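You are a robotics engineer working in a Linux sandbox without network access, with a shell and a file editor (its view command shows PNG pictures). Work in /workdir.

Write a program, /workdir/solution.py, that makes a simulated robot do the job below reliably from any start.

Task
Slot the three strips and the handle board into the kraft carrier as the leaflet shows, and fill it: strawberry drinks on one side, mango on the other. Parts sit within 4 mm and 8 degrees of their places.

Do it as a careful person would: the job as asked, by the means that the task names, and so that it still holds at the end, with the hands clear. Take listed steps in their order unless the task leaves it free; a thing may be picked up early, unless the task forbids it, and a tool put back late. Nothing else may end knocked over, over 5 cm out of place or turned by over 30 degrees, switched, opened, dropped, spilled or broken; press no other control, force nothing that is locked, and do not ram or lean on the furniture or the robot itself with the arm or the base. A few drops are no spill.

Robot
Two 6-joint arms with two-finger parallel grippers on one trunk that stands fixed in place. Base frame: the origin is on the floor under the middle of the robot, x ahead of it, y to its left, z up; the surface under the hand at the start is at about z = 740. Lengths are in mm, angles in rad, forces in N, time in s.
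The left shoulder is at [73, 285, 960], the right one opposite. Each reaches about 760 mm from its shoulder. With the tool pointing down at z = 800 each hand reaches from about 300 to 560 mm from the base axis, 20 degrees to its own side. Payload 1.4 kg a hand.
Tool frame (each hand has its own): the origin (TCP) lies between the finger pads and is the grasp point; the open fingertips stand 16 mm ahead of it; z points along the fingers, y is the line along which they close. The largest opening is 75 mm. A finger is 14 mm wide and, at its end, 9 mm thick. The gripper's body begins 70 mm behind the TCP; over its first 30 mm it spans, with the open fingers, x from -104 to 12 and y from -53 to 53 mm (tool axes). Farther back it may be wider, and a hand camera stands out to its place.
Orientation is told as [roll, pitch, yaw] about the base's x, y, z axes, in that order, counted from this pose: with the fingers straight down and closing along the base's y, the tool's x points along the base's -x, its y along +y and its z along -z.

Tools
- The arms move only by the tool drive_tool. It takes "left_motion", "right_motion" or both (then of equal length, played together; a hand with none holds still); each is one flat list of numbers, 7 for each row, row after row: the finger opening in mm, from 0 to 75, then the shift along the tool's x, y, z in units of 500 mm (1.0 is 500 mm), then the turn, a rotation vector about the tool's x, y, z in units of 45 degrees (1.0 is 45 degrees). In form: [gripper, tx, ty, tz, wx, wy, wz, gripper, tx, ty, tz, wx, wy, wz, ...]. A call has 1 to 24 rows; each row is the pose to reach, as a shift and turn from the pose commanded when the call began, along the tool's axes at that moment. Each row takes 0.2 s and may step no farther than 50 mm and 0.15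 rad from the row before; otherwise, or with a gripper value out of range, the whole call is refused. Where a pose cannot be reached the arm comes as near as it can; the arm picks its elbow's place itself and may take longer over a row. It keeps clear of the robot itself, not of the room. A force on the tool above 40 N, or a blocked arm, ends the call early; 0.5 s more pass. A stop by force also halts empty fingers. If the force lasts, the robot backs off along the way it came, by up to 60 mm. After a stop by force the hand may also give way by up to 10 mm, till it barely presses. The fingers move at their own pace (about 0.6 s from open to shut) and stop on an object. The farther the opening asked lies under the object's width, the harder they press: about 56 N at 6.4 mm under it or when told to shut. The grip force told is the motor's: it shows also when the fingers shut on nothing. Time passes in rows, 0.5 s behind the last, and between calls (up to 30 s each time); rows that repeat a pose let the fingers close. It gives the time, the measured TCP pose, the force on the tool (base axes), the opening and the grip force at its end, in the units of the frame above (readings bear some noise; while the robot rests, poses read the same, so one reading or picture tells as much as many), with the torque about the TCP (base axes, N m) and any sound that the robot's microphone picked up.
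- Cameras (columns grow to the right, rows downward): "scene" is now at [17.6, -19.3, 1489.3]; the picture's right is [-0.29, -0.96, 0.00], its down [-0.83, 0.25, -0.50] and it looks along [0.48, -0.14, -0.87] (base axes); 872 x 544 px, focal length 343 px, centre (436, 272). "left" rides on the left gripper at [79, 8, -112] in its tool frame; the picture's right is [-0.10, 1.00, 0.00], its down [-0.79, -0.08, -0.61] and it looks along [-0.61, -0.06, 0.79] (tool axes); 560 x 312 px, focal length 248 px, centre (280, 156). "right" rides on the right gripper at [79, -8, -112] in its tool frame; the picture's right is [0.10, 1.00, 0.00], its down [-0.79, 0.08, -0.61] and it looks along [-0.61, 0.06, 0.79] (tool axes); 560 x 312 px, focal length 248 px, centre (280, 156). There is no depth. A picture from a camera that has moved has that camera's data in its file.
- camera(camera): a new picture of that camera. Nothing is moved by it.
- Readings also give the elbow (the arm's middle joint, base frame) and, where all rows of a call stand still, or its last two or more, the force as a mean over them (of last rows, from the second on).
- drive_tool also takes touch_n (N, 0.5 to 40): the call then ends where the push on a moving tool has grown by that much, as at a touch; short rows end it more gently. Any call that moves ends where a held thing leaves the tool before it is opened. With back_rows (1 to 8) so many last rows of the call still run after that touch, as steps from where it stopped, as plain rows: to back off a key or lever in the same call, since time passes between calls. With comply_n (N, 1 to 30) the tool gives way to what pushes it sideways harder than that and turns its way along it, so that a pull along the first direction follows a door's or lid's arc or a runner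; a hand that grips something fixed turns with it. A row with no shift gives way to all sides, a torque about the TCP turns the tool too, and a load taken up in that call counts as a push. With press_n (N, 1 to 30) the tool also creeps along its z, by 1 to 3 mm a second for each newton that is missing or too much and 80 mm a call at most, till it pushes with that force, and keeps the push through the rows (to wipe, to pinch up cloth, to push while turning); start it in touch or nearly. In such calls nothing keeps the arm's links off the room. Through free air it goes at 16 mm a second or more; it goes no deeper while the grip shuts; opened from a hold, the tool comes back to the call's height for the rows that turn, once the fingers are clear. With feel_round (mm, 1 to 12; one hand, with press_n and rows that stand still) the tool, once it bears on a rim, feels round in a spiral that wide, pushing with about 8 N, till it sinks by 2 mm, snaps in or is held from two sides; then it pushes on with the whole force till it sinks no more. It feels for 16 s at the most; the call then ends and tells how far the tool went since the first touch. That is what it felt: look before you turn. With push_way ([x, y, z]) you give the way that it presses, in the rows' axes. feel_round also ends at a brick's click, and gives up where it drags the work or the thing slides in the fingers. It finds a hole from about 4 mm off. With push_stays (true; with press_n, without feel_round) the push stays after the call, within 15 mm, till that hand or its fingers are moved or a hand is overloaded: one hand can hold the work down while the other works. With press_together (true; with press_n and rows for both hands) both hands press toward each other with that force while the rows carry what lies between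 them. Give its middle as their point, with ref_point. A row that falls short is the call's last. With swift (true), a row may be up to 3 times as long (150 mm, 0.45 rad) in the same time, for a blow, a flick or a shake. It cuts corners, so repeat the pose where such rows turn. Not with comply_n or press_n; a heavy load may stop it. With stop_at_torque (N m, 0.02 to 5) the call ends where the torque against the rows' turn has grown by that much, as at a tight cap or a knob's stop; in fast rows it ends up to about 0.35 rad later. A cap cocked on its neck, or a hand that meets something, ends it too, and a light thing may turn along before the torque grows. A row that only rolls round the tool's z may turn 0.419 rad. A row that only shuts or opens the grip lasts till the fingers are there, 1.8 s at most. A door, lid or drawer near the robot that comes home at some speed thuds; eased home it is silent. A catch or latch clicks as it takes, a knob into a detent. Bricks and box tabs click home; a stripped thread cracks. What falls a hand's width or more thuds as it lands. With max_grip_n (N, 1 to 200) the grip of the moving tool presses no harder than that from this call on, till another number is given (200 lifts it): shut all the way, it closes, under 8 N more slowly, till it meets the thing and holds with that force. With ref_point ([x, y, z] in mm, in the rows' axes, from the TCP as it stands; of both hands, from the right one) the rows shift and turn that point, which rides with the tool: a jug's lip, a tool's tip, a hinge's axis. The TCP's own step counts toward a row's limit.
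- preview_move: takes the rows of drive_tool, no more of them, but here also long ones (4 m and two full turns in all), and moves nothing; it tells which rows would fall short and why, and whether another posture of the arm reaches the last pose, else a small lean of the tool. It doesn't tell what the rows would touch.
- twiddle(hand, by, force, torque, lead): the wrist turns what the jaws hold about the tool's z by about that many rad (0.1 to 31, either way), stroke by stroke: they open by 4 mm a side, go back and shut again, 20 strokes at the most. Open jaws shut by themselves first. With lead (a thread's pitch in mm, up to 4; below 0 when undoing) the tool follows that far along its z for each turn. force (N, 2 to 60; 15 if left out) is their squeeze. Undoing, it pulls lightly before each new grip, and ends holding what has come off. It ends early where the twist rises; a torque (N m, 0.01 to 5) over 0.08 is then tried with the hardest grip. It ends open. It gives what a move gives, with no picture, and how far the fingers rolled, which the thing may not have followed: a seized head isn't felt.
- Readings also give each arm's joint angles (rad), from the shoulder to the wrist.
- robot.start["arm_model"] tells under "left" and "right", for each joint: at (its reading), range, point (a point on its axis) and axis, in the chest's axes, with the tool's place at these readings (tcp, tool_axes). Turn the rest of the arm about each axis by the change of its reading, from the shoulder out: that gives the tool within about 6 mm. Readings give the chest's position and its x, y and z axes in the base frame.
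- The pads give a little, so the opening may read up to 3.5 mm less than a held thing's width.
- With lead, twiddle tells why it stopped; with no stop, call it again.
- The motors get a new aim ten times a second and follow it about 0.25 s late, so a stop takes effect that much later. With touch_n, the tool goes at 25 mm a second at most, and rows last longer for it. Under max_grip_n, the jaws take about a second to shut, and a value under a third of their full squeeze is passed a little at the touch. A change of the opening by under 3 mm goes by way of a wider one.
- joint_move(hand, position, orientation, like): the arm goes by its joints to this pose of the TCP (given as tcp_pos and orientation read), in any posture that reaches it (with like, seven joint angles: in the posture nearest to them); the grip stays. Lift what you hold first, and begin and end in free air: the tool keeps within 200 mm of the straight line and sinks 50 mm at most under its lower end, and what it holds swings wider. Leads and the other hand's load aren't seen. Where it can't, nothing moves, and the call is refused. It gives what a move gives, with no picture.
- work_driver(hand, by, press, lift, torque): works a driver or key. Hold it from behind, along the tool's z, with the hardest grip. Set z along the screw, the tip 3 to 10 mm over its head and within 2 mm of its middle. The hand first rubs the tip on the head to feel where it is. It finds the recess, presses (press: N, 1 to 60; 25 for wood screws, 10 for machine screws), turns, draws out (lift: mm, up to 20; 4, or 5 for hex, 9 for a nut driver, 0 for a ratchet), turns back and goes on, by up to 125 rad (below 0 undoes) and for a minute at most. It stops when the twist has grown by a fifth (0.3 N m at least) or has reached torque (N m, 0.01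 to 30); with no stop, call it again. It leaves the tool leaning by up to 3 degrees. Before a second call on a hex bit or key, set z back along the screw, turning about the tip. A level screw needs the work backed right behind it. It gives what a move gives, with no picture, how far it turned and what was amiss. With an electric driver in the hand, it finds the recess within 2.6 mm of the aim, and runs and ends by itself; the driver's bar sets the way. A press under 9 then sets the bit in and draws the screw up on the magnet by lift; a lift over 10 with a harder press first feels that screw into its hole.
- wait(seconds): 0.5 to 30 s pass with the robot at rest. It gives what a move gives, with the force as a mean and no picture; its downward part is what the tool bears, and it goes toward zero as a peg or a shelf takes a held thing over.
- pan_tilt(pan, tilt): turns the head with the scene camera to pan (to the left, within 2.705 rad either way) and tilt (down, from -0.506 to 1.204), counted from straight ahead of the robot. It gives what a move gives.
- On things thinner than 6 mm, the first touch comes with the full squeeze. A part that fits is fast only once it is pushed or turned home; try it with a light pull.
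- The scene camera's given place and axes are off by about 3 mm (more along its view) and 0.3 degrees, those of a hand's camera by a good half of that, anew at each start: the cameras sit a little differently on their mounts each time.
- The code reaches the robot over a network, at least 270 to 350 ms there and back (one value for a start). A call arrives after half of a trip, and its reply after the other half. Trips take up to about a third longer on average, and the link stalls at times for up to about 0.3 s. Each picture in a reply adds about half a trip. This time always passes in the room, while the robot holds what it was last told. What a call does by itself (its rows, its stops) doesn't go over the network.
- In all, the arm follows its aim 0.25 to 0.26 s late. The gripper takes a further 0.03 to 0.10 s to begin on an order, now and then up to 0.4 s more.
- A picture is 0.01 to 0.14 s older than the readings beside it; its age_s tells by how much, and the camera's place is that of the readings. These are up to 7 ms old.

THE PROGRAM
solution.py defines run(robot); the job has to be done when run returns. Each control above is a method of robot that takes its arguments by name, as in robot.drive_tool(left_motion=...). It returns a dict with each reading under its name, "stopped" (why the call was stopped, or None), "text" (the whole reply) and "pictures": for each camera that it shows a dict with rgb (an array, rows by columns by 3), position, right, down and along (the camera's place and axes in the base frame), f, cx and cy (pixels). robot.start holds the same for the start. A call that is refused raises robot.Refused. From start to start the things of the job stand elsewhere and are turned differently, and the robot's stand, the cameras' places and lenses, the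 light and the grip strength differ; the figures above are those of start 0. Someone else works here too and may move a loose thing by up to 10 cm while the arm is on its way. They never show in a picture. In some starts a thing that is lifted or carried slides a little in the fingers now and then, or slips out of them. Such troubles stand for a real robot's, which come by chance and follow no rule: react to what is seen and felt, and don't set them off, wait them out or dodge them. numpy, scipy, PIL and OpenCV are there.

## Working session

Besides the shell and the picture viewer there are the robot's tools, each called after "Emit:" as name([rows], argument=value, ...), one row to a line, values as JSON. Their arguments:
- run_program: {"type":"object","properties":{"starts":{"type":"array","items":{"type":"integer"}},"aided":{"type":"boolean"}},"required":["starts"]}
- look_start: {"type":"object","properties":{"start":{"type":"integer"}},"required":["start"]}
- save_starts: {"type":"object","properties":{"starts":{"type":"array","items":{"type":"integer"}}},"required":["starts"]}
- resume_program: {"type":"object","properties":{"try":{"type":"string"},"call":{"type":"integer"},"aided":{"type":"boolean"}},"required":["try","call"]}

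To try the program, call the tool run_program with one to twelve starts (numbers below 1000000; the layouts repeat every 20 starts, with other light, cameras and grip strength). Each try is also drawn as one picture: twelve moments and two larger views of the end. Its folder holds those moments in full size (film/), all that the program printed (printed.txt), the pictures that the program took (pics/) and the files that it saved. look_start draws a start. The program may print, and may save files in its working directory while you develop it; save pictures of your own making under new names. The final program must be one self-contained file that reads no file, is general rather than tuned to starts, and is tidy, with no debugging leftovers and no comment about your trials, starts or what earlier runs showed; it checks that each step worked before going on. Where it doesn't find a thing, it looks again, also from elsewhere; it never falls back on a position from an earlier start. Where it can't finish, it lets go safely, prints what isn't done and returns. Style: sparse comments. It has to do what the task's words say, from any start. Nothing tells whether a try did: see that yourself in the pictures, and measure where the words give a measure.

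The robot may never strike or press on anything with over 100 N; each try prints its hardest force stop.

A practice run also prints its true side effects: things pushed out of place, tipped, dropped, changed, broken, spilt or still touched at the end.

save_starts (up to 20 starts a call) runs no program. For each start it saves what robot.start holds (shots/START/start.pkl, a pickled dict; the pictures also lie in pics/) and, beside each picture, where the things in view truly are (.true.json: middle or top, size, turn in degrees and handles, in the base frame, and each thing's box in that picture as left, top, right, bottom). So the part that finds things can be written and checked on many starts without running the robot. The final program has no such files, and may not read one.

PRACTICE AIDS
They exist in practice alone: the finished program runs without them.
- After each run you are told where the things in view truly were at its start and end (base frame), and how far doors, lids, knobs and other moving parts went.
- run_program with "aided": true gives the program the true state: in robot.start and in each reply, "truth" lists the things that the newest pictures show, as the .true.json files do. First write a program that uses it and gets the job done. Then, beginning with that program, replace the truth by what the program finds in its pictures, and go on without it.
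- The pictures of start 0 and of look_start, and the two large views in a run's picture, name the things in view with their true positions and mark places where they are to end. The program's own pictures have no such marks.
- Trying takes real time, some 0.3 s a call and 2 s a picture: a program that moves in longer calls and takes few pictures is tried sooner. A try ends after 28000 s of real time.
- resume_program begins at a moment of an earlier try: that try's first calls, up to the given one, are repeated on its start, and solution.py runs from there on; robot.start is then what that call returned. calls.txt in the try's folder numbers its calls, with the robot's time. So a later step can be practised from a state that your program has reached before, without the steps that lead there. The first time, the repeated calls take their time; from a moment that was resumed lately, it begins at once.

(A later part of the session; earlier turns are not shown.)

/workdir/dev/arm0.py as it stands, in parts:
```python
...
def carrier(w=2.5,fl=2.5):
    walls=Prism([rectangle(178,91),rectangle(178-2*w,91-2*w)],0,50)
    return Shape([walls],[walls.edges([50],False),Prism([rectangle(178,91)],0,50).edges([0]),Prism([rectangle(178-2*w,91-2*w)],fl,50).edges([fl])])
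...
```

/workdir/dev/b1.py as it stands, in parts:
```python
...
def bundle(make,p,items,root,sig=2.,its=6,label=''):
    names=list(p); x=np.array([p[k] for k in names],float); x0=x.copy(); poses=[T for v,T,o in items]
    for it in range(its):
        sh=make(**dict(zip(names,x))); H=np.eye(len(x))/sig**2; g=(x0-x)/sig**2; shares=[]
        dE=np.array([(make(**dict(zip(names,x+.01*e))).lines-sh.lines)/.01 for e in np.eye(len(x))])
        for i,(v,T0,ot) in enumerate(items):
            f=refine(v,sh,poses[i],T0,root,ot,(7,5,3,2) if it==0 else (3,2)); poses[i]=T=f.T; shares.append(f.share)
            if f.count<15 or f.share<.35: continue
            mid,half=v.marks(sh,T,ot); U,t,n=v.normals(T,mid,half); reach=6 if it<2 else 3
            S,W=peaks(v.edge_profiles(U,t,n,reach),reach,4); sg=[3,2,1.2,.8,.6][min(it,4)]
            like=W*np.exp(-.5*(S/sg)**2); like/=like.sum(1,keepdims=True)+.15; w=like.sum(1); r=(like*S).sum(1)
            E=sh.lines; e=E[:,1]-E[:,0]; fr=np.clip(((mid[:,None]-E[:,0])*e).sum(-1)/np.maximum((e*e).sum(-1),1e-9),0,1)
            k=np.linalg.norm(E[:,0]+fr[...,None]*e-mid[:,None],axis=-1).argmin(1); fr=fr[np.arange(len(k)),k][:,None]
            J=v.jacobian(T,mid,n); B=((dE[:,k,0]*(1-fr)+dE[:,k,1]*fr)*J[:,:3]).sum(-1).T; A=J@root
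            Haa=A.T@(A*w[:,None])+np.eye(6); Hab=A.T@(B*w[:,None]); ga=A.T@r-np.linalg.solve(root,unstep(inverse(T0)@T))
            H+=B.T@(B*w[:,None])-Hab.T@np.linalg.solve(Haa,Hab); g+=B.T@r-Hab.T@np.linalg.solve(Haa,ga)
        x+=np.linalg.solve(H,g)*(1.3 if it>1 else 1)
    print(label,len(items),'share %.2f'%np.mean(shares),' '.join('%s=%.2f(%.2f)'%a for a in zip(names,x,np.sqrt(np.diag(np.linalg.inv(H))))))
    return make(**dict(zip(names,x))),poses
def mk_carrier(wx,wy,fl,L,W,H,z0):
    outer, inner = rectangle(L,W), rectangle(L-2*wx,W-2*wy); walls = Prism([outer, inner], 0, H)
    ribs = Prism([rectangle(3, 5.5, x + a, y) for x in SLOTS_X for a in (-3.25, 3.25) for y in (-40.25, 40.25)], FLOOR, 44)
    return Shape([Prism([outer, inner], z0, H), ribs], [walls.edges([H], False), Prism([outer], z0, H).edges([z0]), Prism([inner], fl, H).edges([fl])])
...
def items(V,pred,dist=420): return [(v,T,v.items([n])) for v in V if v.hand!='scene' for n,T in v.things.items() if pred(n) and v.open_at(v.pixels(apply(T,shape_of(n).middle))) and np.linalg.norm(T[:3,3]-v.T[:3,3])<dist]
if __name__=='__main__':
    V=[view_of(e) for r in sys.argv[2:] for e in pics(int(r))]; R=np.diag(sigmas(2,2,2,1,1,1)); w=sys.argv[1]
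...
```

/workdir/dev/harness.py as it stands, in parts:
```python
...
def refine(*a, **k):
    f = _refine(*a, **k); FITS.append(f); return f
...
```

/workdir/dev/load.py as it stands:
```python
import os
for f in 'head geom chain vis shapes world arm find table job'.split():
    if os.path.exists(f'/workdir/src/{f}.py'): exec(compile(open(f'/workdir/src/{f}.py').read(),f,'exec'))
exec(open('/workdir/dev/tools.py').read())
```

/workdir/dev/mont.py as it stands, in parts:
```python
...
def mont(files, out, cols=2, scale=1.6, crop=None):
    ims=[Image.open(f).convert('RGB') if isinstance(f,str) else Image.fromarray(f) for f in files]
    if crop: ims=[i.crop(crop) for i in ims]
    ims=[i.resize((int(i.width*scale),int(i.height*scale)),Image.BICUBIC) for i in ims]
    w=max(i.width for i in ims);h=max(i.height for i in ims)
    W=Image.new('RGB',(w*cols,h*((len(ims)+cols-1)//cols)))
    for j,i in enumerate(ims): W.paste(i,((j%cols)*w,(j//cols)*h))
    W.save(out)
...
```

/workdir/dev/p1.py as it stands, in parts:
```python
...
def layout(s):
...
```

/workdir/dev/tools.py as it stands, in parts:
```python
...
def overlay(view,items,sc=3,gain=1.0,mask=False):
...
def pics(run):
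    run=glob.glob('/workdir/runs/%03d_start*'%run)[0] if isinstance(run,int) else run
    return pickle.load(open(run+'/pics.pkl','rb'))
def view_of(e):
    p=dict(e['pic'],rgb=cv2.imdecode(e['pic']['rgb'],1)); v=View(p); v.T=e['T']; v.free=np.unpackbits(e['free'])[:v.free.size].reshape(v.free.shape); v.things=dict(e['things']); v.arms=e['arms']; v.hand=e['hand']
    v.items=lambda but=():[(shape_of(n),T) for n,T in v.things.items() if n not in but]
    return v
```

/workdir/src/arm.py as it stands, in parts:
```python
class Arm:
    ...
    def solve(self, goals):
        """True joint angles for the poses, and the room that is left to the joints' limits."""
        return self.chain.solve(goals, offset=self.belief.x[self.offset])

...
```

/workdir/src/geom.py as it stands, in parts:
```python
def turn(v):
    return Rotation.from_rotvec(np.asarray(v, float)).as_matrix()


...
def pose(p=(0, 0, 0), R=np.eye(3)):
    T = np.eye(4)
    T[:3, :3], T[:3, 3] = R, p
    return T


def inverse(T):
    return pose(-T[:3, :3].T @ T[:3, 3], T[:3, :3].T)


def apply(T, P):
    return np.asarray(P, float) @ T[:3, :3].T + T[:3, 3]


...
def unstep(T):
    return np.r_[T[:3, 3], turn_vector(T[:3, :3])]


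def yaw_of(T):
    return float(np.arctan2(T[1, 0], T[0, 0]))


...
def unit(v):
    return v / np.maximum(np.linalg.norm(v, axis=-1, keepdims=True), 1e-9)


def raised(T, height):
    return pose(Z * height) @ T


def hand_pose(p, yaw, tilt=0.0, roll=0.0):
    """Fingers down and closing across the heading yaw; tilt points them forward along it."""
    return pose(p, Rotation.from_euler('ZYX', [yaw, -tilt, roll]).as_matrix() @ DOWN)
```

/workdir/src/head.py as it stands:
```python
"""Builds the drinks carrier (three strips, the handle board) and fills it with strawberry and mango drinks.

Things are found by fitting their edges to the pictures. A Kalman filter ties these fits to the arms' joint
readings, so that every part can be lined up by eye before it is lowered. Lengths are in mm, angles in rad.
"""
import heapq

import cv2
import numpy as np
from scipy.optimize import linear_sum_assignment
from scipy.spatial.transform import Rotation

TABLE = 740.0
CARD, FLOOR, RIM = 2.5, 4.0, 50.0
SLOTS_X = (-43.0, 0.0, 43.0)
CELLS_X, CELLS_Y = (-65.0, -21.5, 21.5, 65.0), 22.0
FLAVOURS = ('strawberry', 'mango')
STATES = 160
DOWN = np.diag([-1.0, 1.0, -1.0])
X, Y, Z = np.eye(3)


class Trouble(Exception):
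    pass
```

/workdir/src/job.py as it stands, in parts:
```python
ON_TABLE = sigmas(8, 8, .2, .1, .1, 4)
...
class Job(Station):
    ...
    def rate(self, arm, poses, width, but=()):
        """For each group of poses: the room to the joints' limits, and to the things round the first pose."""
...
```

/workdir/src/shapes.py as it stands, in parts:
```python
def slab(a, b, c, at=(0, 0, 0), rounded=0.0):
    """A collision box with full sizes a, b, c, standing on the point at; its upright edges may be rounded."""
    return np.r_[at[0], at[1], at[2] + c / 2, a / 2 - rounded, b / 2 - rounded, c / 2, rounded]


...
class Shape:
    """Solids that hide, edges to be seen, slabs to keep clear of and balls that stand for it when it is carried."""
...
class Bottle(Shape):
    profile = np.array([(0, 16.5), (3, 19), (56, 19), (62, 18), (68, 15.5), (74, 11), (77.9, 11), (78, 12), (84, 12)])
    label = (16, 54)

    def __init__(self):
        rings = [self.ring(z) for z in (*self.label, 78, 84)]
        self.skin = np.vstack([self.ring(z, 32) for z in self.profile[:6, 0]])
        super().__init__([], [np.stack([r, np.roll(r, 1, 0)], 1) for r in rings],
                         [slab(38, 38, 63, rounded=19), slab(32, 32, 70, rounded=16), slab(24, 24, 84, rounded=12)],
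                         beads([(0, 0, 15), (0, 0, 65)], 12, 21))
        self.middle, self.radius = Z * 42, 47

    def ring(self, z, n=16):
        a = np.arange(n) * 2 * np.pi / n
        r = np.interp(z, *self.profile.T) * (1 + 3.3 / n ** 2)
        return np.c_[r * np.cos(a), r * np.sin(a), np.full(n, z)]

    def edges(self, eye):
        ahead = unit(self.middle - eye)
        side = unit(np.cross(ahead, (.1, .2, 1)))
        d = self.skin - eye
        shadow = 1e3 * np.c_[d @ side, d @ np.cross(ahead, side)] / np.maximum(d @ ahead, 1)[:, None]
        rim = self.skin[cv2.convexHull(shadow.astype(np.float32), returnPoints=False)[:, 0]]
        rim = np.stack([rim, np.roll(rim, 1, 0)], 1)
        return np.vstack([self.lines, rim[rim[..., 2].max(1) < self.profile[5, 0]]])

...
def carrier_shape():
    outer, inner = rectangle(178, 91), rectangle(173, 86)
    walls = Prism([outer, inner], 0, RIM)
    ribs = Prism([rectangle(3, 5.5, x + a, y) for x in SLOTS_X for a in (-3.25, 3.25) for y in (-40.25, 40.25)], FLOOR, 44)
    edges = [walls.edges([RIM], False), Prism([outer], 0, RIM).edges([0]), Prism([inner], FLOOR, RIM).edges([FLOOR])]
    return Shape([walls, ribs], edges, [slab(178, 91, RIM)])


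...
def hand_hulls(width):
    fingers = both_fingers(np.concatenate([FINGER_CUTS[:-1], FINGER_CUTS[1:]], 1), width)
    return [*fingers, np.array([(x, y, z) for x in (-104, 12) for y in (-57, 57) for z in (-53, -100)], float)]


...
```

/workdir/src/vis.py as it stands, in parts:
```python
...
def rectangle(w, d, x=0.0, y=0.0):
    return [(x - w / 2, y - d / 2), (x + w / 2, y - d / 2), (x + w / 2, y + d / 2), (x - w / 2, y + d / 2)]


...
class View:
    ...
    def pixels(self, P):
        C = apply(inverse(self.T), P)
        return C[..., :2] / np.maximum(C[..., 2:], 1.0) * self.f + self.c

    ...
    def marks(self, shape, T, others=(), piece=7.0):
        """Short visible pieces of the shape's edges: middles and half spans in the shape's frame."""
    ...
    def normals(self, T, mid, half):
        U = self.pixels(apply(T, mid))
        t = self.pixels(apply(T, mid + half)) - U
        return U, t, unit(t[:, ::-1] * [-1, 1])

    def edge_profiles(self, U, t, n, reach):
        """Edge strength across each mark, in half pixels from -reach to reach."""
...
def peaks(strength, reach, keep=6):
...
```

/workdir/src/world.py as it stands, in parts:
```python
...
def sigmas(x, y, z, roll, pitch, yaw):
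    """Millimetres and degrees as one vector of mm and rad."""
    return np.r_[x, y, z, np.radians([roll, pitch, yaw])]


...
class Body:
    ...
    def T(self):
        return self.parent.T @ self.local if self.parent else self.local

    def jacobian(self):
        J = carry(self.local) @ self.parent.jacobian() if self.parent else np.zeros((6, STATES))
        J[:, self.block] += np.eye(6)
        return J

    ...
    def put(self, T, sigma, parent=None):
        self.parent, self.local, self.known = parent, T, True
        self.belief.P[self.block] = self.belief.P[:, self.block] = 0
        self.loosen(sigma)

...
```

View /workdir/tmp/a.png

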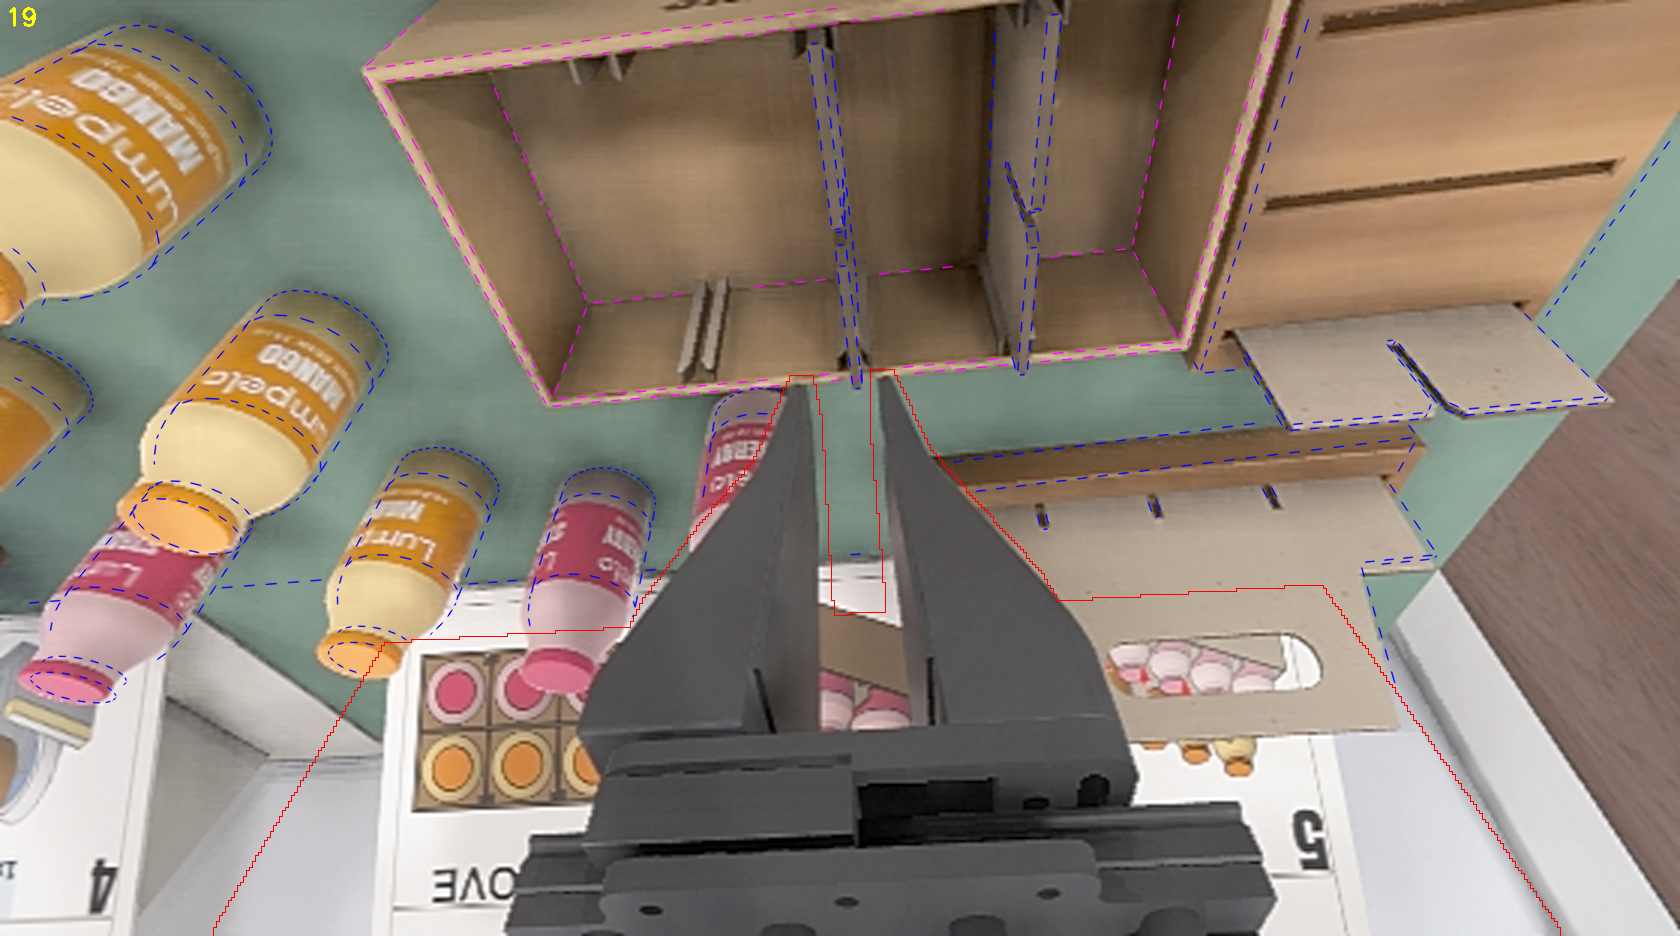

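```bash
cd /workdir; sed -i 's/def bundle(make,p,items,root,sig=2.,its=6,label=.."*):/def bundle(make,p,items,root,sig=2.,its=6,label="",first=0):/; s/    for it in range(its):/    for it in range(first,first+its):/' dev/b1.py; head -5 dev/b1.py
cat > dev/b2.py <<'E'
exec(open('/workdir/dev/b1.py').read().split("if __name__")[0])
V=[view_of(e) for r in sys.argv[1:] for e in pics(int(r))]; R=np.diag(sigmas(2,2,2,1,1,1))
it=items(V,lambda n:n=='carrier')
bundle(lambda **k:mk_carrier(L=178,W=91,H=50,**k),dict(wx=2.5,wy=2.5,fl=4,z0=0),it,R,label='carrier',first=3)
bundle(lambda **k:mk_carrier(L=178,z0=0,**k),dict(wx=2.5,wy=2.5,fl=4,W=91,H=50),it,R,label='carrier',first=3)
E
python dev/b2.py 10
cat > dev/b3.py <<'E'
exec(open('/workdir/dev/b1.py').read().split("if __name__")[0])
V=[view_of(e) for r in sys.argv[1:] for e in pics(int(r))]; root=np.diag(sigmas(4,4,1,.5,.5,.01))
zs=np.array([0,1.5,4,30,54,58,62,66,70,74,78.]); 
def make(x):
    class B(Bottle):
        profile=np.array([*zip(zs[:-1],x[:10]),(x[13]-.1,x[9]),(x[13],x[10]),(84,x[10])]); label=tuple(x[11:13])
        def __init__(s):
            rings=[s.ring(z) for z in (*s.label,x[13],84)]
            s.skin=np.vstack([s.ring(z,32) for z in s.profile[:10,0]]); Shape.__init__(s,[],[np.stack([r,np.roll(r,1,0)],1) for r in rings]); s.middle,s.radius=Z*42,47
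        def edges(s,eye):
            ahead = unit(s.middle - eye); side = unit(np.cross(ahead, (.1, .2, 1))); d = s.skin - eye
            shadow = 1e3 * np.c_[d @ side, d @ np.cross(ahead, side)] / np.maximum(d @ ahead, 1)[:, None]
            rim = s.skin[cv2.convexHull(shadow.astype(np.float32), returnPoints=False)[:, 0]]; rim = np.stack([rim, np.roll(rim, 1, 0)], 1)
            return np.vstack([s.lines, rim[rim[..., 2].max(1) < 73]])
    return B()
x=np.r_[np.interp(zs[:10],*Bottle.profile.T),12,16,54,78]; x0=x.copy()
its=items(V,lambda n:n[0] in 'sm' and len(n)==2,260); poses=[T for v,T,o in its]; print(len(its))
for it in range(8):
    sh=make(x); H=np.eye(len(x))/4; g=(x0-x)/4; shares=[]
    for i,(v,T0,ot) in enumerate(its):
        f=refine(v,sh,poses[i],T0,root,ot,(7,5,3,2) if it==0 else (3,2)); poses[i]=T=f.T
        if f.count<30 or f.share<.35: continue
        shares.append(f.share)
        mid,half=v.marks(sh,T,ot); U,t,n=v.normals(T,mid,half); reach=6 if it<3 else 3
        S,W=peaks(v.edge_profiles(U,t,n,reach),reach,4); sg=[3,2,1.5,1.2,.8,.6][min(it,5)]
        like=W*np.exp(-.5*(S/sg)**2); like/=like.sum(1,keepdims=True)+.15; w=like.sum(1); r=(like*S).sum(1)
        J=v.jacobian(T,mid,n); rad=(J[:,:2]*unit(mid[:,:2])).sum(1); z=mid[:,2]; B=np.zeros((len(z),len(x)))
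        for k in range(10): B[:,k]=rad*np.interp(z,zs[:10],np.eye(10)[k])*(z<x[13]-.05)
        B[:,10]=rad*(z>x[13]-.05)
        for k in (11,12,13): B[:,k]=J[:,2]*(np.abs(z-x[k])<1e-6)
        A=J@root; Haa=A.T@(A*w[:,None])+np.eye(6); Hab=A.T@(B*w[:,None]); ga=A.T@r-np.linalg.solve(root,unstep(inverse(T0)@T))
        H+=B.T@(B*w[:,None])-Hab.T@np.linalg.solve(Haa,Hab); g+=B.T@r-Hab.T@np.linalg.solve(Haa,ga)
    H[3,3]+=1e5; g[3]+=1e5*(19-x[3])
    x+=np.linalg.solve(H,g); print('%.2f'%np.mean(shares),len(shares),x)
print(np.sqrt(np.diag(np.linalg.inv(H))))
k=np.argsort([np.linalg.norm(T[:3,3]-v.T[:3,3]) for v,T,o in its]); ims=[]
for i in k[[0,3,6,10,14,20]]:
    v=its[i][0]; im=overlay(v,[(sh,poses[i])],4,1.2); u=(v.pixels(apply(poses[i],Z*42))*4).astype(int); im=np.pad(im,((300,300),(300,300),(0,0))); ims.append(im[u[1]:u[1]+600,u[0]:u[0]+600])
mont(ims,'tmp/a.png',3,1)
E
python dev/b3.py 10
```

```text
exec(open('/workdir/dev/load.py').read())
def bundle(make,p,items,root,sig=2.,its=6,label="",first=0):
    names=list(p); x=np.array([p[k] for k in names],float); x0=x.copy(); poses=[T for v,T,o in items]
    for it in range(first,first+its):
        sh=make(**dict(zip(names,x))); H=np.eye(len(x))/sig**2; g=(x0-x)/sig**2; shares=[]
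carrier 28 share 0.83 wx=2.89(0.04) wy=2.82(0.03) fl=3.96(0.11) z0=0.82(0.20)
carrier 28 share 0.83 wx=2.92(0.05) wy=2.78(0.03) fl=3.50(0.19) W=90.74(0.08) H=49.56(0.17)
3
0.57 3 [16.5  17.64 18.84 19.   19.27 19.41 18.44 17.07 13.59 11.   12.58 18.8  54.78 80.22]
0.71 3 [16.5  18.26 19.08 19.   19.21 19.31 18.6  16.98 14.   11.   12.58 20.31 55.61 80.42]
0.79 3 [16.5  18.67 19.25 19.   19.23 19.28 18.56 16.99 14.38 11.   12.57 20.26 55.86 79.98]
0.83 3 [16.5  18.79 19.18 19.   19.25 19.29 18.56 17.02 14.29 11.   12.56 19.82 55.85 79.73]
0.85 3 [16.5  18.77 19.21 19.   19.28 19.27 18.56 17.02 14.   11.   12.5  19.33 55.75 79.47]
0.86 3 [16.5  18.78 19.24 19.   19.34 19.25 18.57 17.   14.   11.   12.45 19.18 55.7  79.33]
0.86 3 [16.5  18.79 19.23 19.   19.34 19.26 18.56 17.   14.   11.   12.44 19.14 55.68 79.32]
0.86 3 [16.5  18.79 19.23 19.   19.34 19.26 18.57 17.   14.   11.   12.44 19.14 55.68 79.31]
[2.   0.42 0.32 0.   0.2  0.18 0.18 0.2  2.   2.   0.1  0.56 0.32 0.24]Traceback (most recent call last):
  File "/workdir/dev/b3.py", line 37, in <module>
    for i in k[[0,3,6,10,14,20]]:
             ~^^^^^^^^^^^^^^^^^^
IndexError: index 3 is out of bounds for axis 0 with size 3
```

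View /workdir/tmp/a.png

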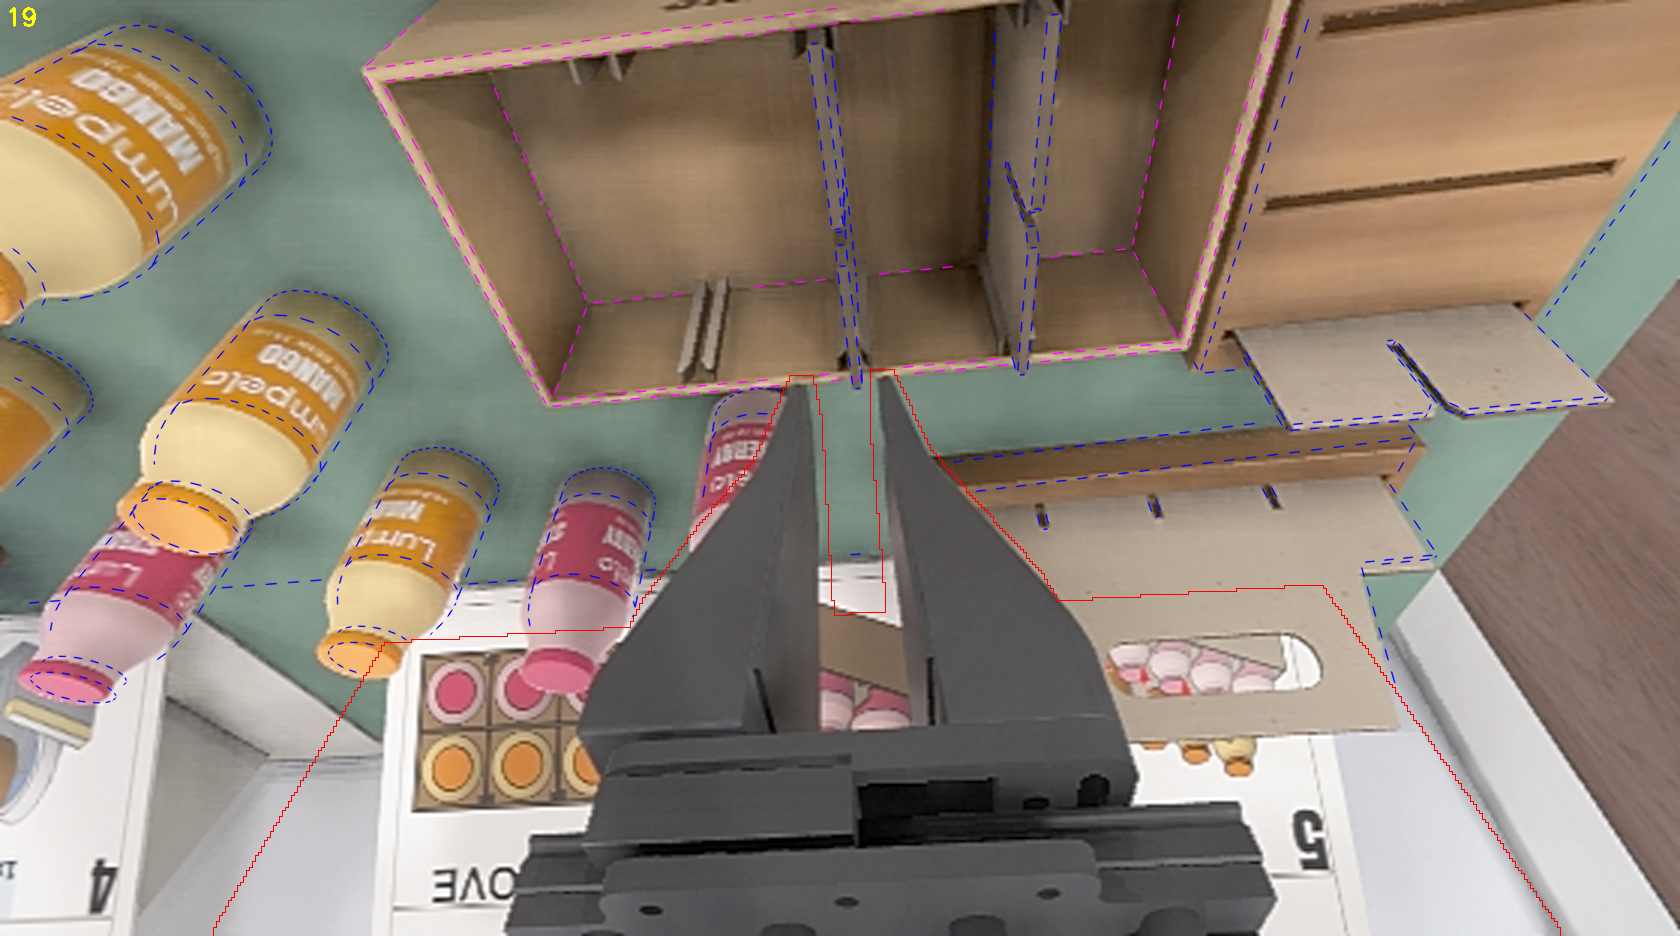

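```bash
cd /workdir; sed -i 's/len(n)==2,260)/len(n)==2,340)/; s/for i in k\[\[0,3,6,10,14,20\]\]/for i in k[[0,2,4,7,10,14]]/' dev/b3.py; python dev/b3.py 10
```

```text
52
0.63 51 [17.   18.13 18.75 19.   19.17 19.37 18.6  16.67 14.68 11.   12.74 18.73 54.77 80.61]
0.74 51 [17.29 18.46 18.7  19.   19.13 19.35 18.69 16.67 14.7  11.   12.78 20.32 55.4  81.03]
0.74 51 [17.27 18.55 18.78 19.   19.13 19.36 18.67 16.69 14.61 11.   12.7  20.6  55.75 80.57]
0.76 51 [17.15 18.53 18.87 19.   19.11 19.37 18.67 16.82 14.64 11.   12.66 20.44 55.86 79.98]
0.80 51 [17.26 18.53 19.06 19.   19.1  19.35 18.64 16.91 14.56 11.   12.56 19.82 55.75 79.61]
0.84 51 [17.21 18.51 19.16 19.   19.08 19.36 18.63 16.99 14.54 11.   12.5  19.6  55.65 79.45]
0.84 51 [17.23 18.49 19.18 19.   19.05 19.36 18.62 17.   14.57 11.   12.48 19.57 55.6  79.41]
0.84 51 [17.21 18.48 19.18 19.   19.03 19.36 18.62 17.01 14.58 11.   12.47 19.57 55.58 79.41]
[0.21 0.11 0.07 0.   0.08 0.08 0.08 0.1  0.16 2.   0.04 0.15 0.12 0.1 ]
```

View /workdir/tmp/a.png

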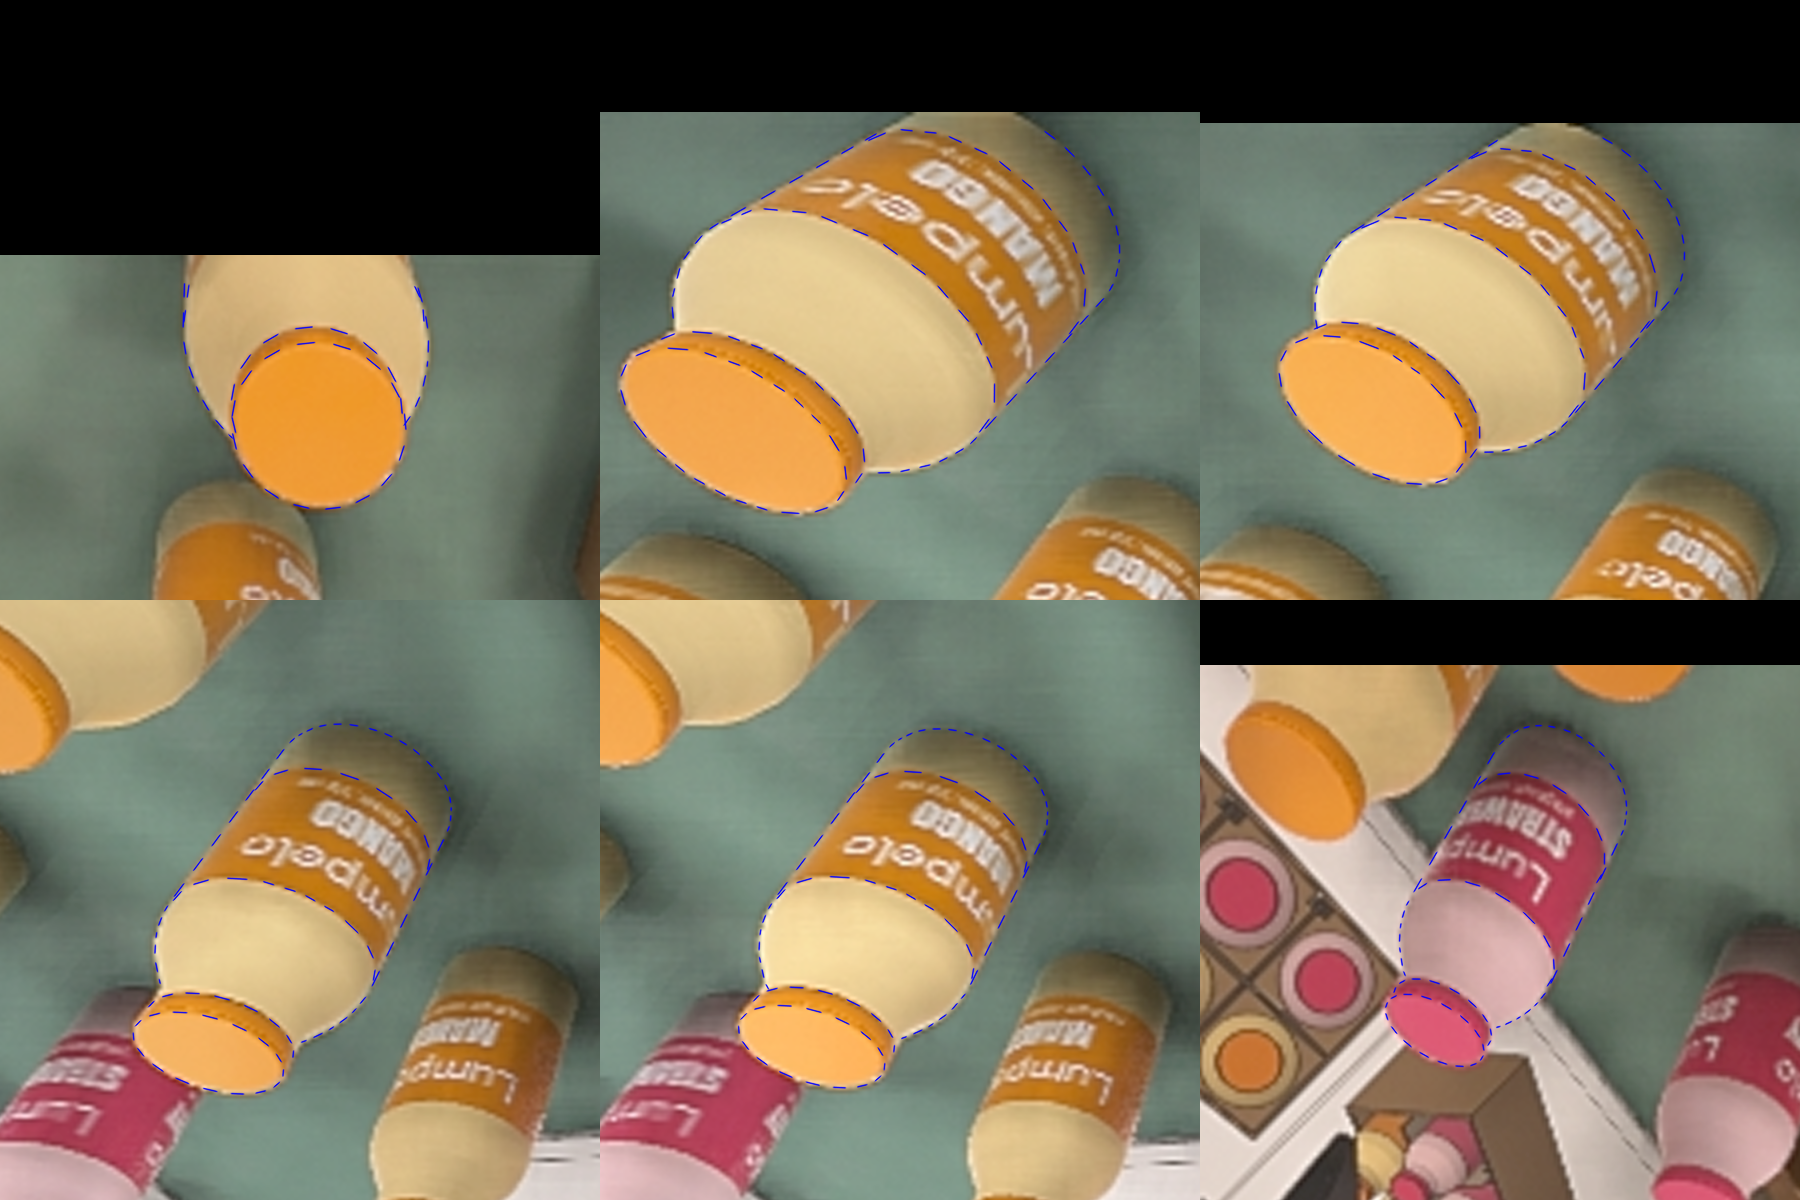

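```bash
cd /workdir; python - <<'E'
s=open('src/shapes.py').read()
s=s.replace("""    profile = np.array([(0, 16.5), (3, 19), (56, 19), (62, 18), (68, 15.5), (74, 11), (77.9, 11), (78, 12), (84, 12)])
    label = (16, 54)

    def __init__(self):
        rings = [self.ring(z) for z in (*self.label, 78, 84)]
        self.skin = np.vstack([self.ring(z, 32) for z in self.profile[:6, 0]])
""","""    profile = np.array([(0, 17.2), (1.5, 18.5), (4, 19.1), (58, 19.2), (62, 18.6), (66, 17), (70, 14.6), (74, 11.5),
                        (79.3, 11.5), (79.4, 12.4), (84, 12.4)])

    def __init__(self):
        rings = [self.ring(z) for z in (19.6, 55.6, 79.4, 84)]
        self.skin = np.vstack([self.ring(z, 32) for z in self.profile[:8, 0]])
""")
s=s.replace("rim[rim[..., 2].max(1) < self.profile[5, 0]]","rim[rim[..., 2].max(1) < self.profile[7, 0]]")
s=s.replace("[slab(38, 38, 63, rounded=19), slab(32, 32, 70, rounded=16), slab(24, 24, 84, rounded=12)]","[slab(38, 38, 65, rounded=19), slab(32, 32, 72, rounded=16), slab(25, 25, 84, rounded=12.5)]")
s=s.replace("rectangle(173, 86)","rectangle(172.2, 85.3)")
s=s.replace("for y in (-57, 57) for z in (-53, -100)","for y in (-57, 57) for z in (-65, -100)")
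open('src/shapes.py','w').write(s)
s=open('src/head.py').read().replace("CELLS_X, CELLS_Y = (-65.0, -21.5, 21.5, 65.0), 22.0","CELLS_X, CELLS_Y = (-65.2, -21.5, 21.5, 65.2), 22.0"); open('src/head.py','w').write(s)
E
cat >> src/job.py <<'E'

    def cap_grips(self, T, rise, width, but):
        """For each hand and tilt, how good the best heading is for holding a bottle at T, and that grip."""
        worths, best = [], []
        for arm in self.arms:
            bearing = np.arctan2(*(T[:3, 3] - arm.chain.points[0])[1::-1]) - yaw_of(T)
            grips = np.array([[pose(R=turn(Z * (bearing + a))) @ cap_grip(tilt) for a in SWINGS] for tilt in TILTS])
            poses = T @ grips.reshape(-1, 4, 4)
            worth = self.worth(*self.rate(arm, np.stack([poses, raised(poses, rise)], 1), width, but))
            worth = worth.reshape(len(TILTS), -1) - .5 * np.abs(SWINGS) - np.abs(TILTS - .25)[:, None] * 2
            worths.append(worth.max(1))
            best.append(grips[np.arange(len(TILTS)), worth.argmax(1)])
        return np.concatenate(worths), np.concatenate(best)

    @staticmethod
    def worth(room, free):
        return np.where((room > .02) & (free > 1), 25 * np.minimum(room, .2) + .4 * np.minimum(free, 10), -99)


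TILTS, SWINGS = np.radians(np.arange(-7, 50, 7)), np.radians(np.arange(-105, 106, 15))


def cap_grip(tilt):
    """The hand's pose on a bottle's cap, with the fingertips just clear of its shoulder."""
    overlap = max((7.2 - 7 * abs(np.sin(tilt))) / np.cos(tilt), 3)
    return hand_pose((0, 0, 81.7), 0, tilt) @ pose((1, 0, overlap - 14.5))
E
cat > dev/p2.py <<'E'
exec(open('dev/p1.py').read().split("if __name__")[0])
np.set_printoptions(precision=0)
for s in map(int,sys.argv[1:]) if sys.argv[1:] else range(20):
    j=layout(s); t0=time.time()
    for c,x in zip(j.strips,SLOTS_X): c.put(pose((x,0,FLOOR),turn(Z*np.pi/2)),ON_TABLE,j.carrier)
    j.board.put(pose(Z*FLOOR),ON_TABLE,j.carrier)
    pk={f:[j.cap_grips(b.T,50,42,[b])[0] for b in B] for f,B in j.bottles.items()}
    pl={y:[j.cap_grips(j.carrier.T@pose((x,y*CELLS_Y,FLOOR)),80,34,[])[0] for x in CELLS_X] for y in (-1,1)}
    out=[]
    for side in (-1,1):
        for f,y in zip(FLAVOURS,(side,-side)):
            V=(np.array(pk[f])[:,None]+np.array(pl[y])); W=V.max(2); r,c=linear_sum_assignment(-W)
            out.append(' '.join('%s%+3.0f:%3.0f'%('LR'[V[a,b].argmax()//len(TILTS)],np.degrees(TILTS[V[a,b].argmax()%len(TILTS)]),W[a,b]) for a,b in zip(r,c)))
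    print('%2d'%s,j.carrier.T[:2,3],'%.0f'%np.degrees(yaw_of(j.carrier.T)),' | '.join(out[:2]),' || ',' | '.join(out[2:]),'%.1f'%(time.time()-t0))
    if sys.argv[1:]:
        for f in FLAVOURS:
            for b,p in zip(j.bottles[f],pk[f]): print(f[0],b.T[:2,3],p)
        for y in pl: print(y); print(np.array(pl[y]))
E
python dev/p2.py
```

```text
 0 [392. -45.] -90 R+42: 16 R+14: 17 R+42: 16 R+14: 18 | R+14: 18 R+21: 18 R +7: 16 R +7: 15  ||  R +7: 15 R+14: 18 R +7: 16 R+14: 18 | R+14: 17 R+42: 16 R+14: 18 L+42: 16 3.2
 1 [290.  20.] -91 L+14: 18 R+35: 16 L+42: 16 R+14: 18 | L+14: 18 R+14: 18 R +0: 16 R +0: 16  ||  L+14: 18 R+14: 18 R +0: 16 R +0: 16 | L+14: 18 R+42: 16 R+35: 16 R+14: 18 3.3
 2 [423.  74.] -87 L+21: 18 R+42: 16 R+14: 18 L+42: 16 | L+21: 12 L +7: 16 R+21: 17 R+35: 16  ||  L+21: 14 R+21: 17 R+14:-90 L+28: 17 | L+42: 16 L+14: 18 R+14: 18 L+42: 16 4.0
 3 [306.  44.] -88 L+42: 16 L+14: 18 R+21: 17 L+42: 16 | L +7: 16 L+14: 18 R +0: 17 R+14: 18  ||  R+14: 18 L+14: 18 R +0: 17 L +0: 17 | R+42: 16 L+14: 18 R+42: 16 R+21: 17 4.1
 4 [369. -96.] -136 R+14: 18 R -7: 16 R +0: 16 R+14: 17 | R+14: 18 R+14: 17 R +0: 16 R +0: 16  ||  R+14: 18 R+14: 17 R +0: 16 R +0: 16 | R+14: 18 L+42: 16 R+14: 17 R +0: 16 3.5
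 5 [413. -79.] -87 L+21: 18 R+42: 16 R+42: 16 R+14: 18 | R+14: 18 R+14: 18 R +7: 17 R +7: 16  ||  R+14: 18 R+14: 18 R +7: 17 R +7: 16 | R+42: 16 R+14: 17 R+14: 18 R+42: 16 3.3
 6 [305.  50.] -90 R+14: 18 L+42: 16 L+35: 16 L+14: 18 | L+14: 18 L +0: 17 R +0: 16 R+21: 17  ||  R +0: 16 L +0: 17 R+14: 18 L+14: 18 | L+14: 18 R+14: 18 L+35: 16 R+42: 16 3.8
 7 [320. -19.] -91 L+14: 18 R+14: 18 L+42: 16 R+42: 16 | R+14: 17 R+14: 18 R +0: 17 R +0: 17  ||  L+14: 18 R+14: 18 R +0: 17 R +0: 17 | L+21: 18 R+14: 18 R+42: 16 R+42: 16 3.5
 8 [442.  13.] -104 L+21: 17 L+42: 16 R+14: 18 L+42: 16 | R+28: 16 R+14: 17 R+14: 15 R+14:-90  ||  L+14: 11 R+14: 15 R+14: 17 R+28: 16 | L+42: 16 L+35: 17 L+42: 16 R+14: 18 3.9
 9 [374.   8.] -90 L+14: 18 R+35: 16 R+14: 18 R+42: 16 | L+14: 18 R+14: 16 R +7: 16 R+42: 12  ||  L+14: 18 R+21: 18 R +7: 16 R+14: 16 | L+14: 18 R+35: 16 R+14: 18 R+42: 13 3.9
10 [314. -85.] -72 R+14: 17 R+42: 16 R+14: 18 R+42: 16 | R +0: 17 R+14: 18 R+14: 18 R +0: 17  ||  R +0: 17 R+14: 18 R +0: 17 R+21: 17 | R+14: 17 R+42: 16 R+14: 18 R+42: 16 4.4
11 [402. -19.] -89 L+14: 18 R+21: 18 R+42: 16 L+35: 16 | R+21: 17 R+14: 18 R +7: 16 R+14: 15  ||  L+14: 15 R+14: 18 R +7: 16 R+21: 18 | R+42: 16 R+21: 17 R+21: 18 R+42: 16 4.1
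12 [261. -89.] -90 R+14: 18 R+42: 16 R+14: 17 R+42: 16 | R+14: 17 R+14:-90 R +0: 17 R +0: 17  ||  R+14: 17 R +0: 17 R +0: 17 R+14: 18 | R+14: 18 L+14:-90 R+42: 16 R+42: 16 4.4
13 [318. -33.] -89 R+42: 16 R+14: 17 R+14: 18 R+35: 16 | R+14: 17 R +7: 17 R+14: 18 R +0: 17  ||  R+14: 17 R +7: 17 R +0: 17 R+14: 18 | R+14: 18 R+42: 16 R+35: 16 R+14: 17 4.1
14 [ 309. -100.] -90 L+42: 16 R+35: 16 R+14: 18 L+14: 18 | R+14: 18 R+14: 18 R +0: 17 R +0: 16  ||  R+14: 18 R +0: 16 R +0: 17 R+14: 18 | R+35: 16 R+14: 17 R+42: 16 R+14: 18 3.9
15 [291. -92.] 126 R+14: 18 R +0: 17 R +0: 17 R+14: 18 | R+14: 18 R+42: 16 R+42: 16 R+14: 17  ||  R+14: 18 R+42: 16 R+14: 17 R+42: 16 | R+14: 18 R+14: 18 R +0: 17 R +0: 17 4.1
16 [385.  74.] -89 R+14: 18 L+21: 18 L+42: 16 L+42: 16 | R+14: 17 R+14: 14 L+28: 16 L+21: 14  ||  R+14: 17 L+21: 14 R+14: 14 R+28: 16 | L+42: 16 L+42: 16 R+14: 18 L+21: 18 3.9
17 [414.  14.] 174 L+14: 18 L+35: 16 L+42: 16 R+28: 17 | R+14: 18 L+21: 17 R+35: 16 R+42: 16  ||  L+21: 17 R+42: 16 R+35: 16 R+14: 18 | R+28: 17 L+14: 18 L+35: 16 L+42: 16 4.1
18 [300. -39.] -103 L+35: 16 R+14: 18 R+42: 16 R+14: 17 | R+14: 18 R +0: 16 R+28: 16 R +0: 16  ||  L+21: 18 R +0: 16 R +0: 16 R+14: 18 | L+35: 16 R+14: 17 R+42: 16 R+14: 18 4.3
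19 [430. -55.] -92 R+42: 16 R+42: 16 R+14: 18 R+21: 17 | R+14: 15 R+21: 14 R+35: 16 R+21: 17  ||  R+14: 18 R+14: 15 R +7: 16 R+21: 18 | R+14: 18 R+42: 16 L+42: 16 R+21: 17 3.7
```

```bash
cd /workdir; python dev/p2.py 12 8; python - <<'E'
exec(open('dev/p1.py').read().split("if __name__")[0])
j=layout(0); print(j.arms[0].chain.low, j.arms[0].chain.high)
E
```

```text
12 [261. -89.] -90 R+14: 18 R+42: 16 R+14: 17 R+42: 16 | R+14: 17 R+14:-90 R +0: 17 R +0: 17  ||  R+14: 17 R +0: 17 R +0: 17 R+14: 18 | R+14: 18 L+14:-90 R+42: 16 R+42: 16 4.1
s [ 255. -256.] [-100. -100.  -99.  -99.  -99.    4.    8.    8.    8.    8.    8.    9.    9.    9.    9.    8.    8.    7.]
s [ 371. -151.] [-100. -100.  -99.  -99.    7.    9.    8.    8.    8.    8.    8.    9.    9.    9.    9.    8.    8.    8.]
s [ 247. -355.] [-100. -100.  -99.  -99.  -99.  -99. -100. -100.    4.    8.    8.    9.    9.    9.    9.    8.    8.    7.]
s [ 434. -162.] [-100. -100.  -99.  -99.  -99.  -99.    8.    8.    8.    8.    8.    9.    9.    9.    9.    8.    8.    7.]
m [ 408. -233.] [-100. -100.  -99.  -99.  -99.  -99. -100.    8.    8.    8.    8.    9.    9.    9.    9.    8.    8.    7.]
m [ 560. -304.] [-100. -100.  -99.  -99.  -99.  -99. -100. -100. -100. -100. -100.  -99.  -99.  -99.  -99. -100. -100. -100.]
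m [ 322. -217.] [-100. -100.  -99.  -99.  -99.    7.    8.    8.    8.    8.    8.    9.    9.    9.    9.    8.    8.    8.]
m [ 346. -311.] [-100. -100.  -99.  -99.  -99.  -99. -100. -100.    5.    8.    8.    9.    9.    9.    9.    8.    8.    8.]
-1
[[   7.    6.    8.    9.    9.    8.    8.    8.    8.    8.    8.    8.    8.    8.    8.    7.    7.    6.]
 [   7.    7.    5.  -99.  -99.    6.    7.    7.    7.    6.    5.  -99.  -99.  -99.    5.    6.    8.    7.]
 [   7.    7.    6.    3.  -99.    5.    6.    8.    7.    5. -100.  -99.  -99.    5.    6.    7.    8.    7.]
 [   6.    5.  -99.    8.    8.    8.    8.    8.    7.    6.    6.    7.    9.    9.    9.    8.    8.    7.]]
1
[[   8.    8.    8.    8.    8.    8.    8.    8.    7.    8.    8.    9.    9.    9.    8.    7.    6.    6.]
 [   6.    8.    8.    6.    5.  -99. -100.    2.    4.    8.    8.    8.    7.    5.  -99. -100. -100. -100.]
 [   3.    3.    6.    6.    5.  -99. -100. -100.    4.    8.    8.    7.    6.  -99.  -99. -100. -100. -100.]
 [-100. -100.  -99.    6.    9.    8.    7.    7.    6.    8.    8.    8.    8.    8.    8.    8.    6.    5.]]
 8 [442.  13.] -104 L+21: 17 L+42: 16 R+14: 18 L+42: 16 | R+28: 16 R+14: 17 R+14: 15 R+14:-90  ||  L+14: 11 R+14: 15 R+14: 17 R+28: 16 | L+42: 16 L+35: 17 L+42: 16 R+14: 18 3.5
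s [ 356. -133.] [-100. -100.  -99.    5.    9.    9.    8.    8.    8.    8.    8.    9.    9.    9.    9.    8.    8.    8.]
s [ 511. -127.] [-100. -100.  -99.  -99.  -99.  -99.    4.    8.    8.    7.    8.    8.    9.    9.    9.    8.    8.    7.]
s [ 395. -269.] [-100. -100.  -99.  -99.  -99.  -99. -100. -100.    8.    8.    8.    9.    9.    9.    9.    8.    8.    8.]
s [ 434. -139.] [-100. -100.  -99.  -99.  -99.    8.    8.    8.    8.    8.    8.    9.    9.    9.    9.    8.    8.    8.]
m [544. -60.] [-100. -100.  -99.  -99.  -99.  -99.    8.    8.    7. -100. -100.  -99.  -99.    9.    9.    8.    8.    7.]
m [ 358. -193.] [-100. -100.  -99.  -99.  -99.    8.    8.    8.    8.    8.    8.    9.    9.    9.    9.    8.    8.    8.]
m [ 422. -204.] [-100. -100.  -99.  -99.  -99.  -99.    4.    8.    8.    8.    8.    9.    9.    9.    9.    8.    8.    8.]
m [ 468. -280.] [-100. -100.  -99.  -99.  -99.  -99. -100. -100. -100.    8.    8.    9.    9.    9.    9.    8.    8.    8.]
-1
[[   5.    5.    8.    9.    9.    9.    8.    8.    8. -100. -100.  -99.  -99.    5.    6.    6.    8.    7.]
 [-100. -100.  -99.  -99.  -99.    6.    7.    8.    8.    3. -100.  -99.  -99.    5.    6.    7.    8.    7.]
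 [-100. -100.  -99.  -99.    5.    6.    7.    8.    8.    6.    5.  -99.  -99.  -99.    5.    7.    8.    7.]
 [   6.    5.  -99.    7.    8.    8.    8.    8.    8.    6.    6.    7.    9.    9.    9.    8.    8.    8.]]
1
[[   4.    3.    6.    9.    8.    8.    7.    7.    5. -100. -100.  -99.  -99.  -99.    8.    8.    6.    5.]
 [-100. -100.  -99.    6.  -99.  -99. -100. -100. -100. -100. -100.  -99.  -99.  -99.  -99. -100. -100. -100.]
 [-100. -100.  -99.    3.  -99.  -99. -100. -100. -100. -100. -100.  -99.    6.  -99.  -99. -100. -100. -100.]
 [-100. -100.  -99.  -99.    9.    8.    8.    7.    4.    7.    7.    8.    8.    8.    7.    8.    7.    7.]]
[-2.58 -1.54  0.03 -1.54  0.03 -2.06] [3.02 2.06 3.05 1.54 3.11 2.06]
```

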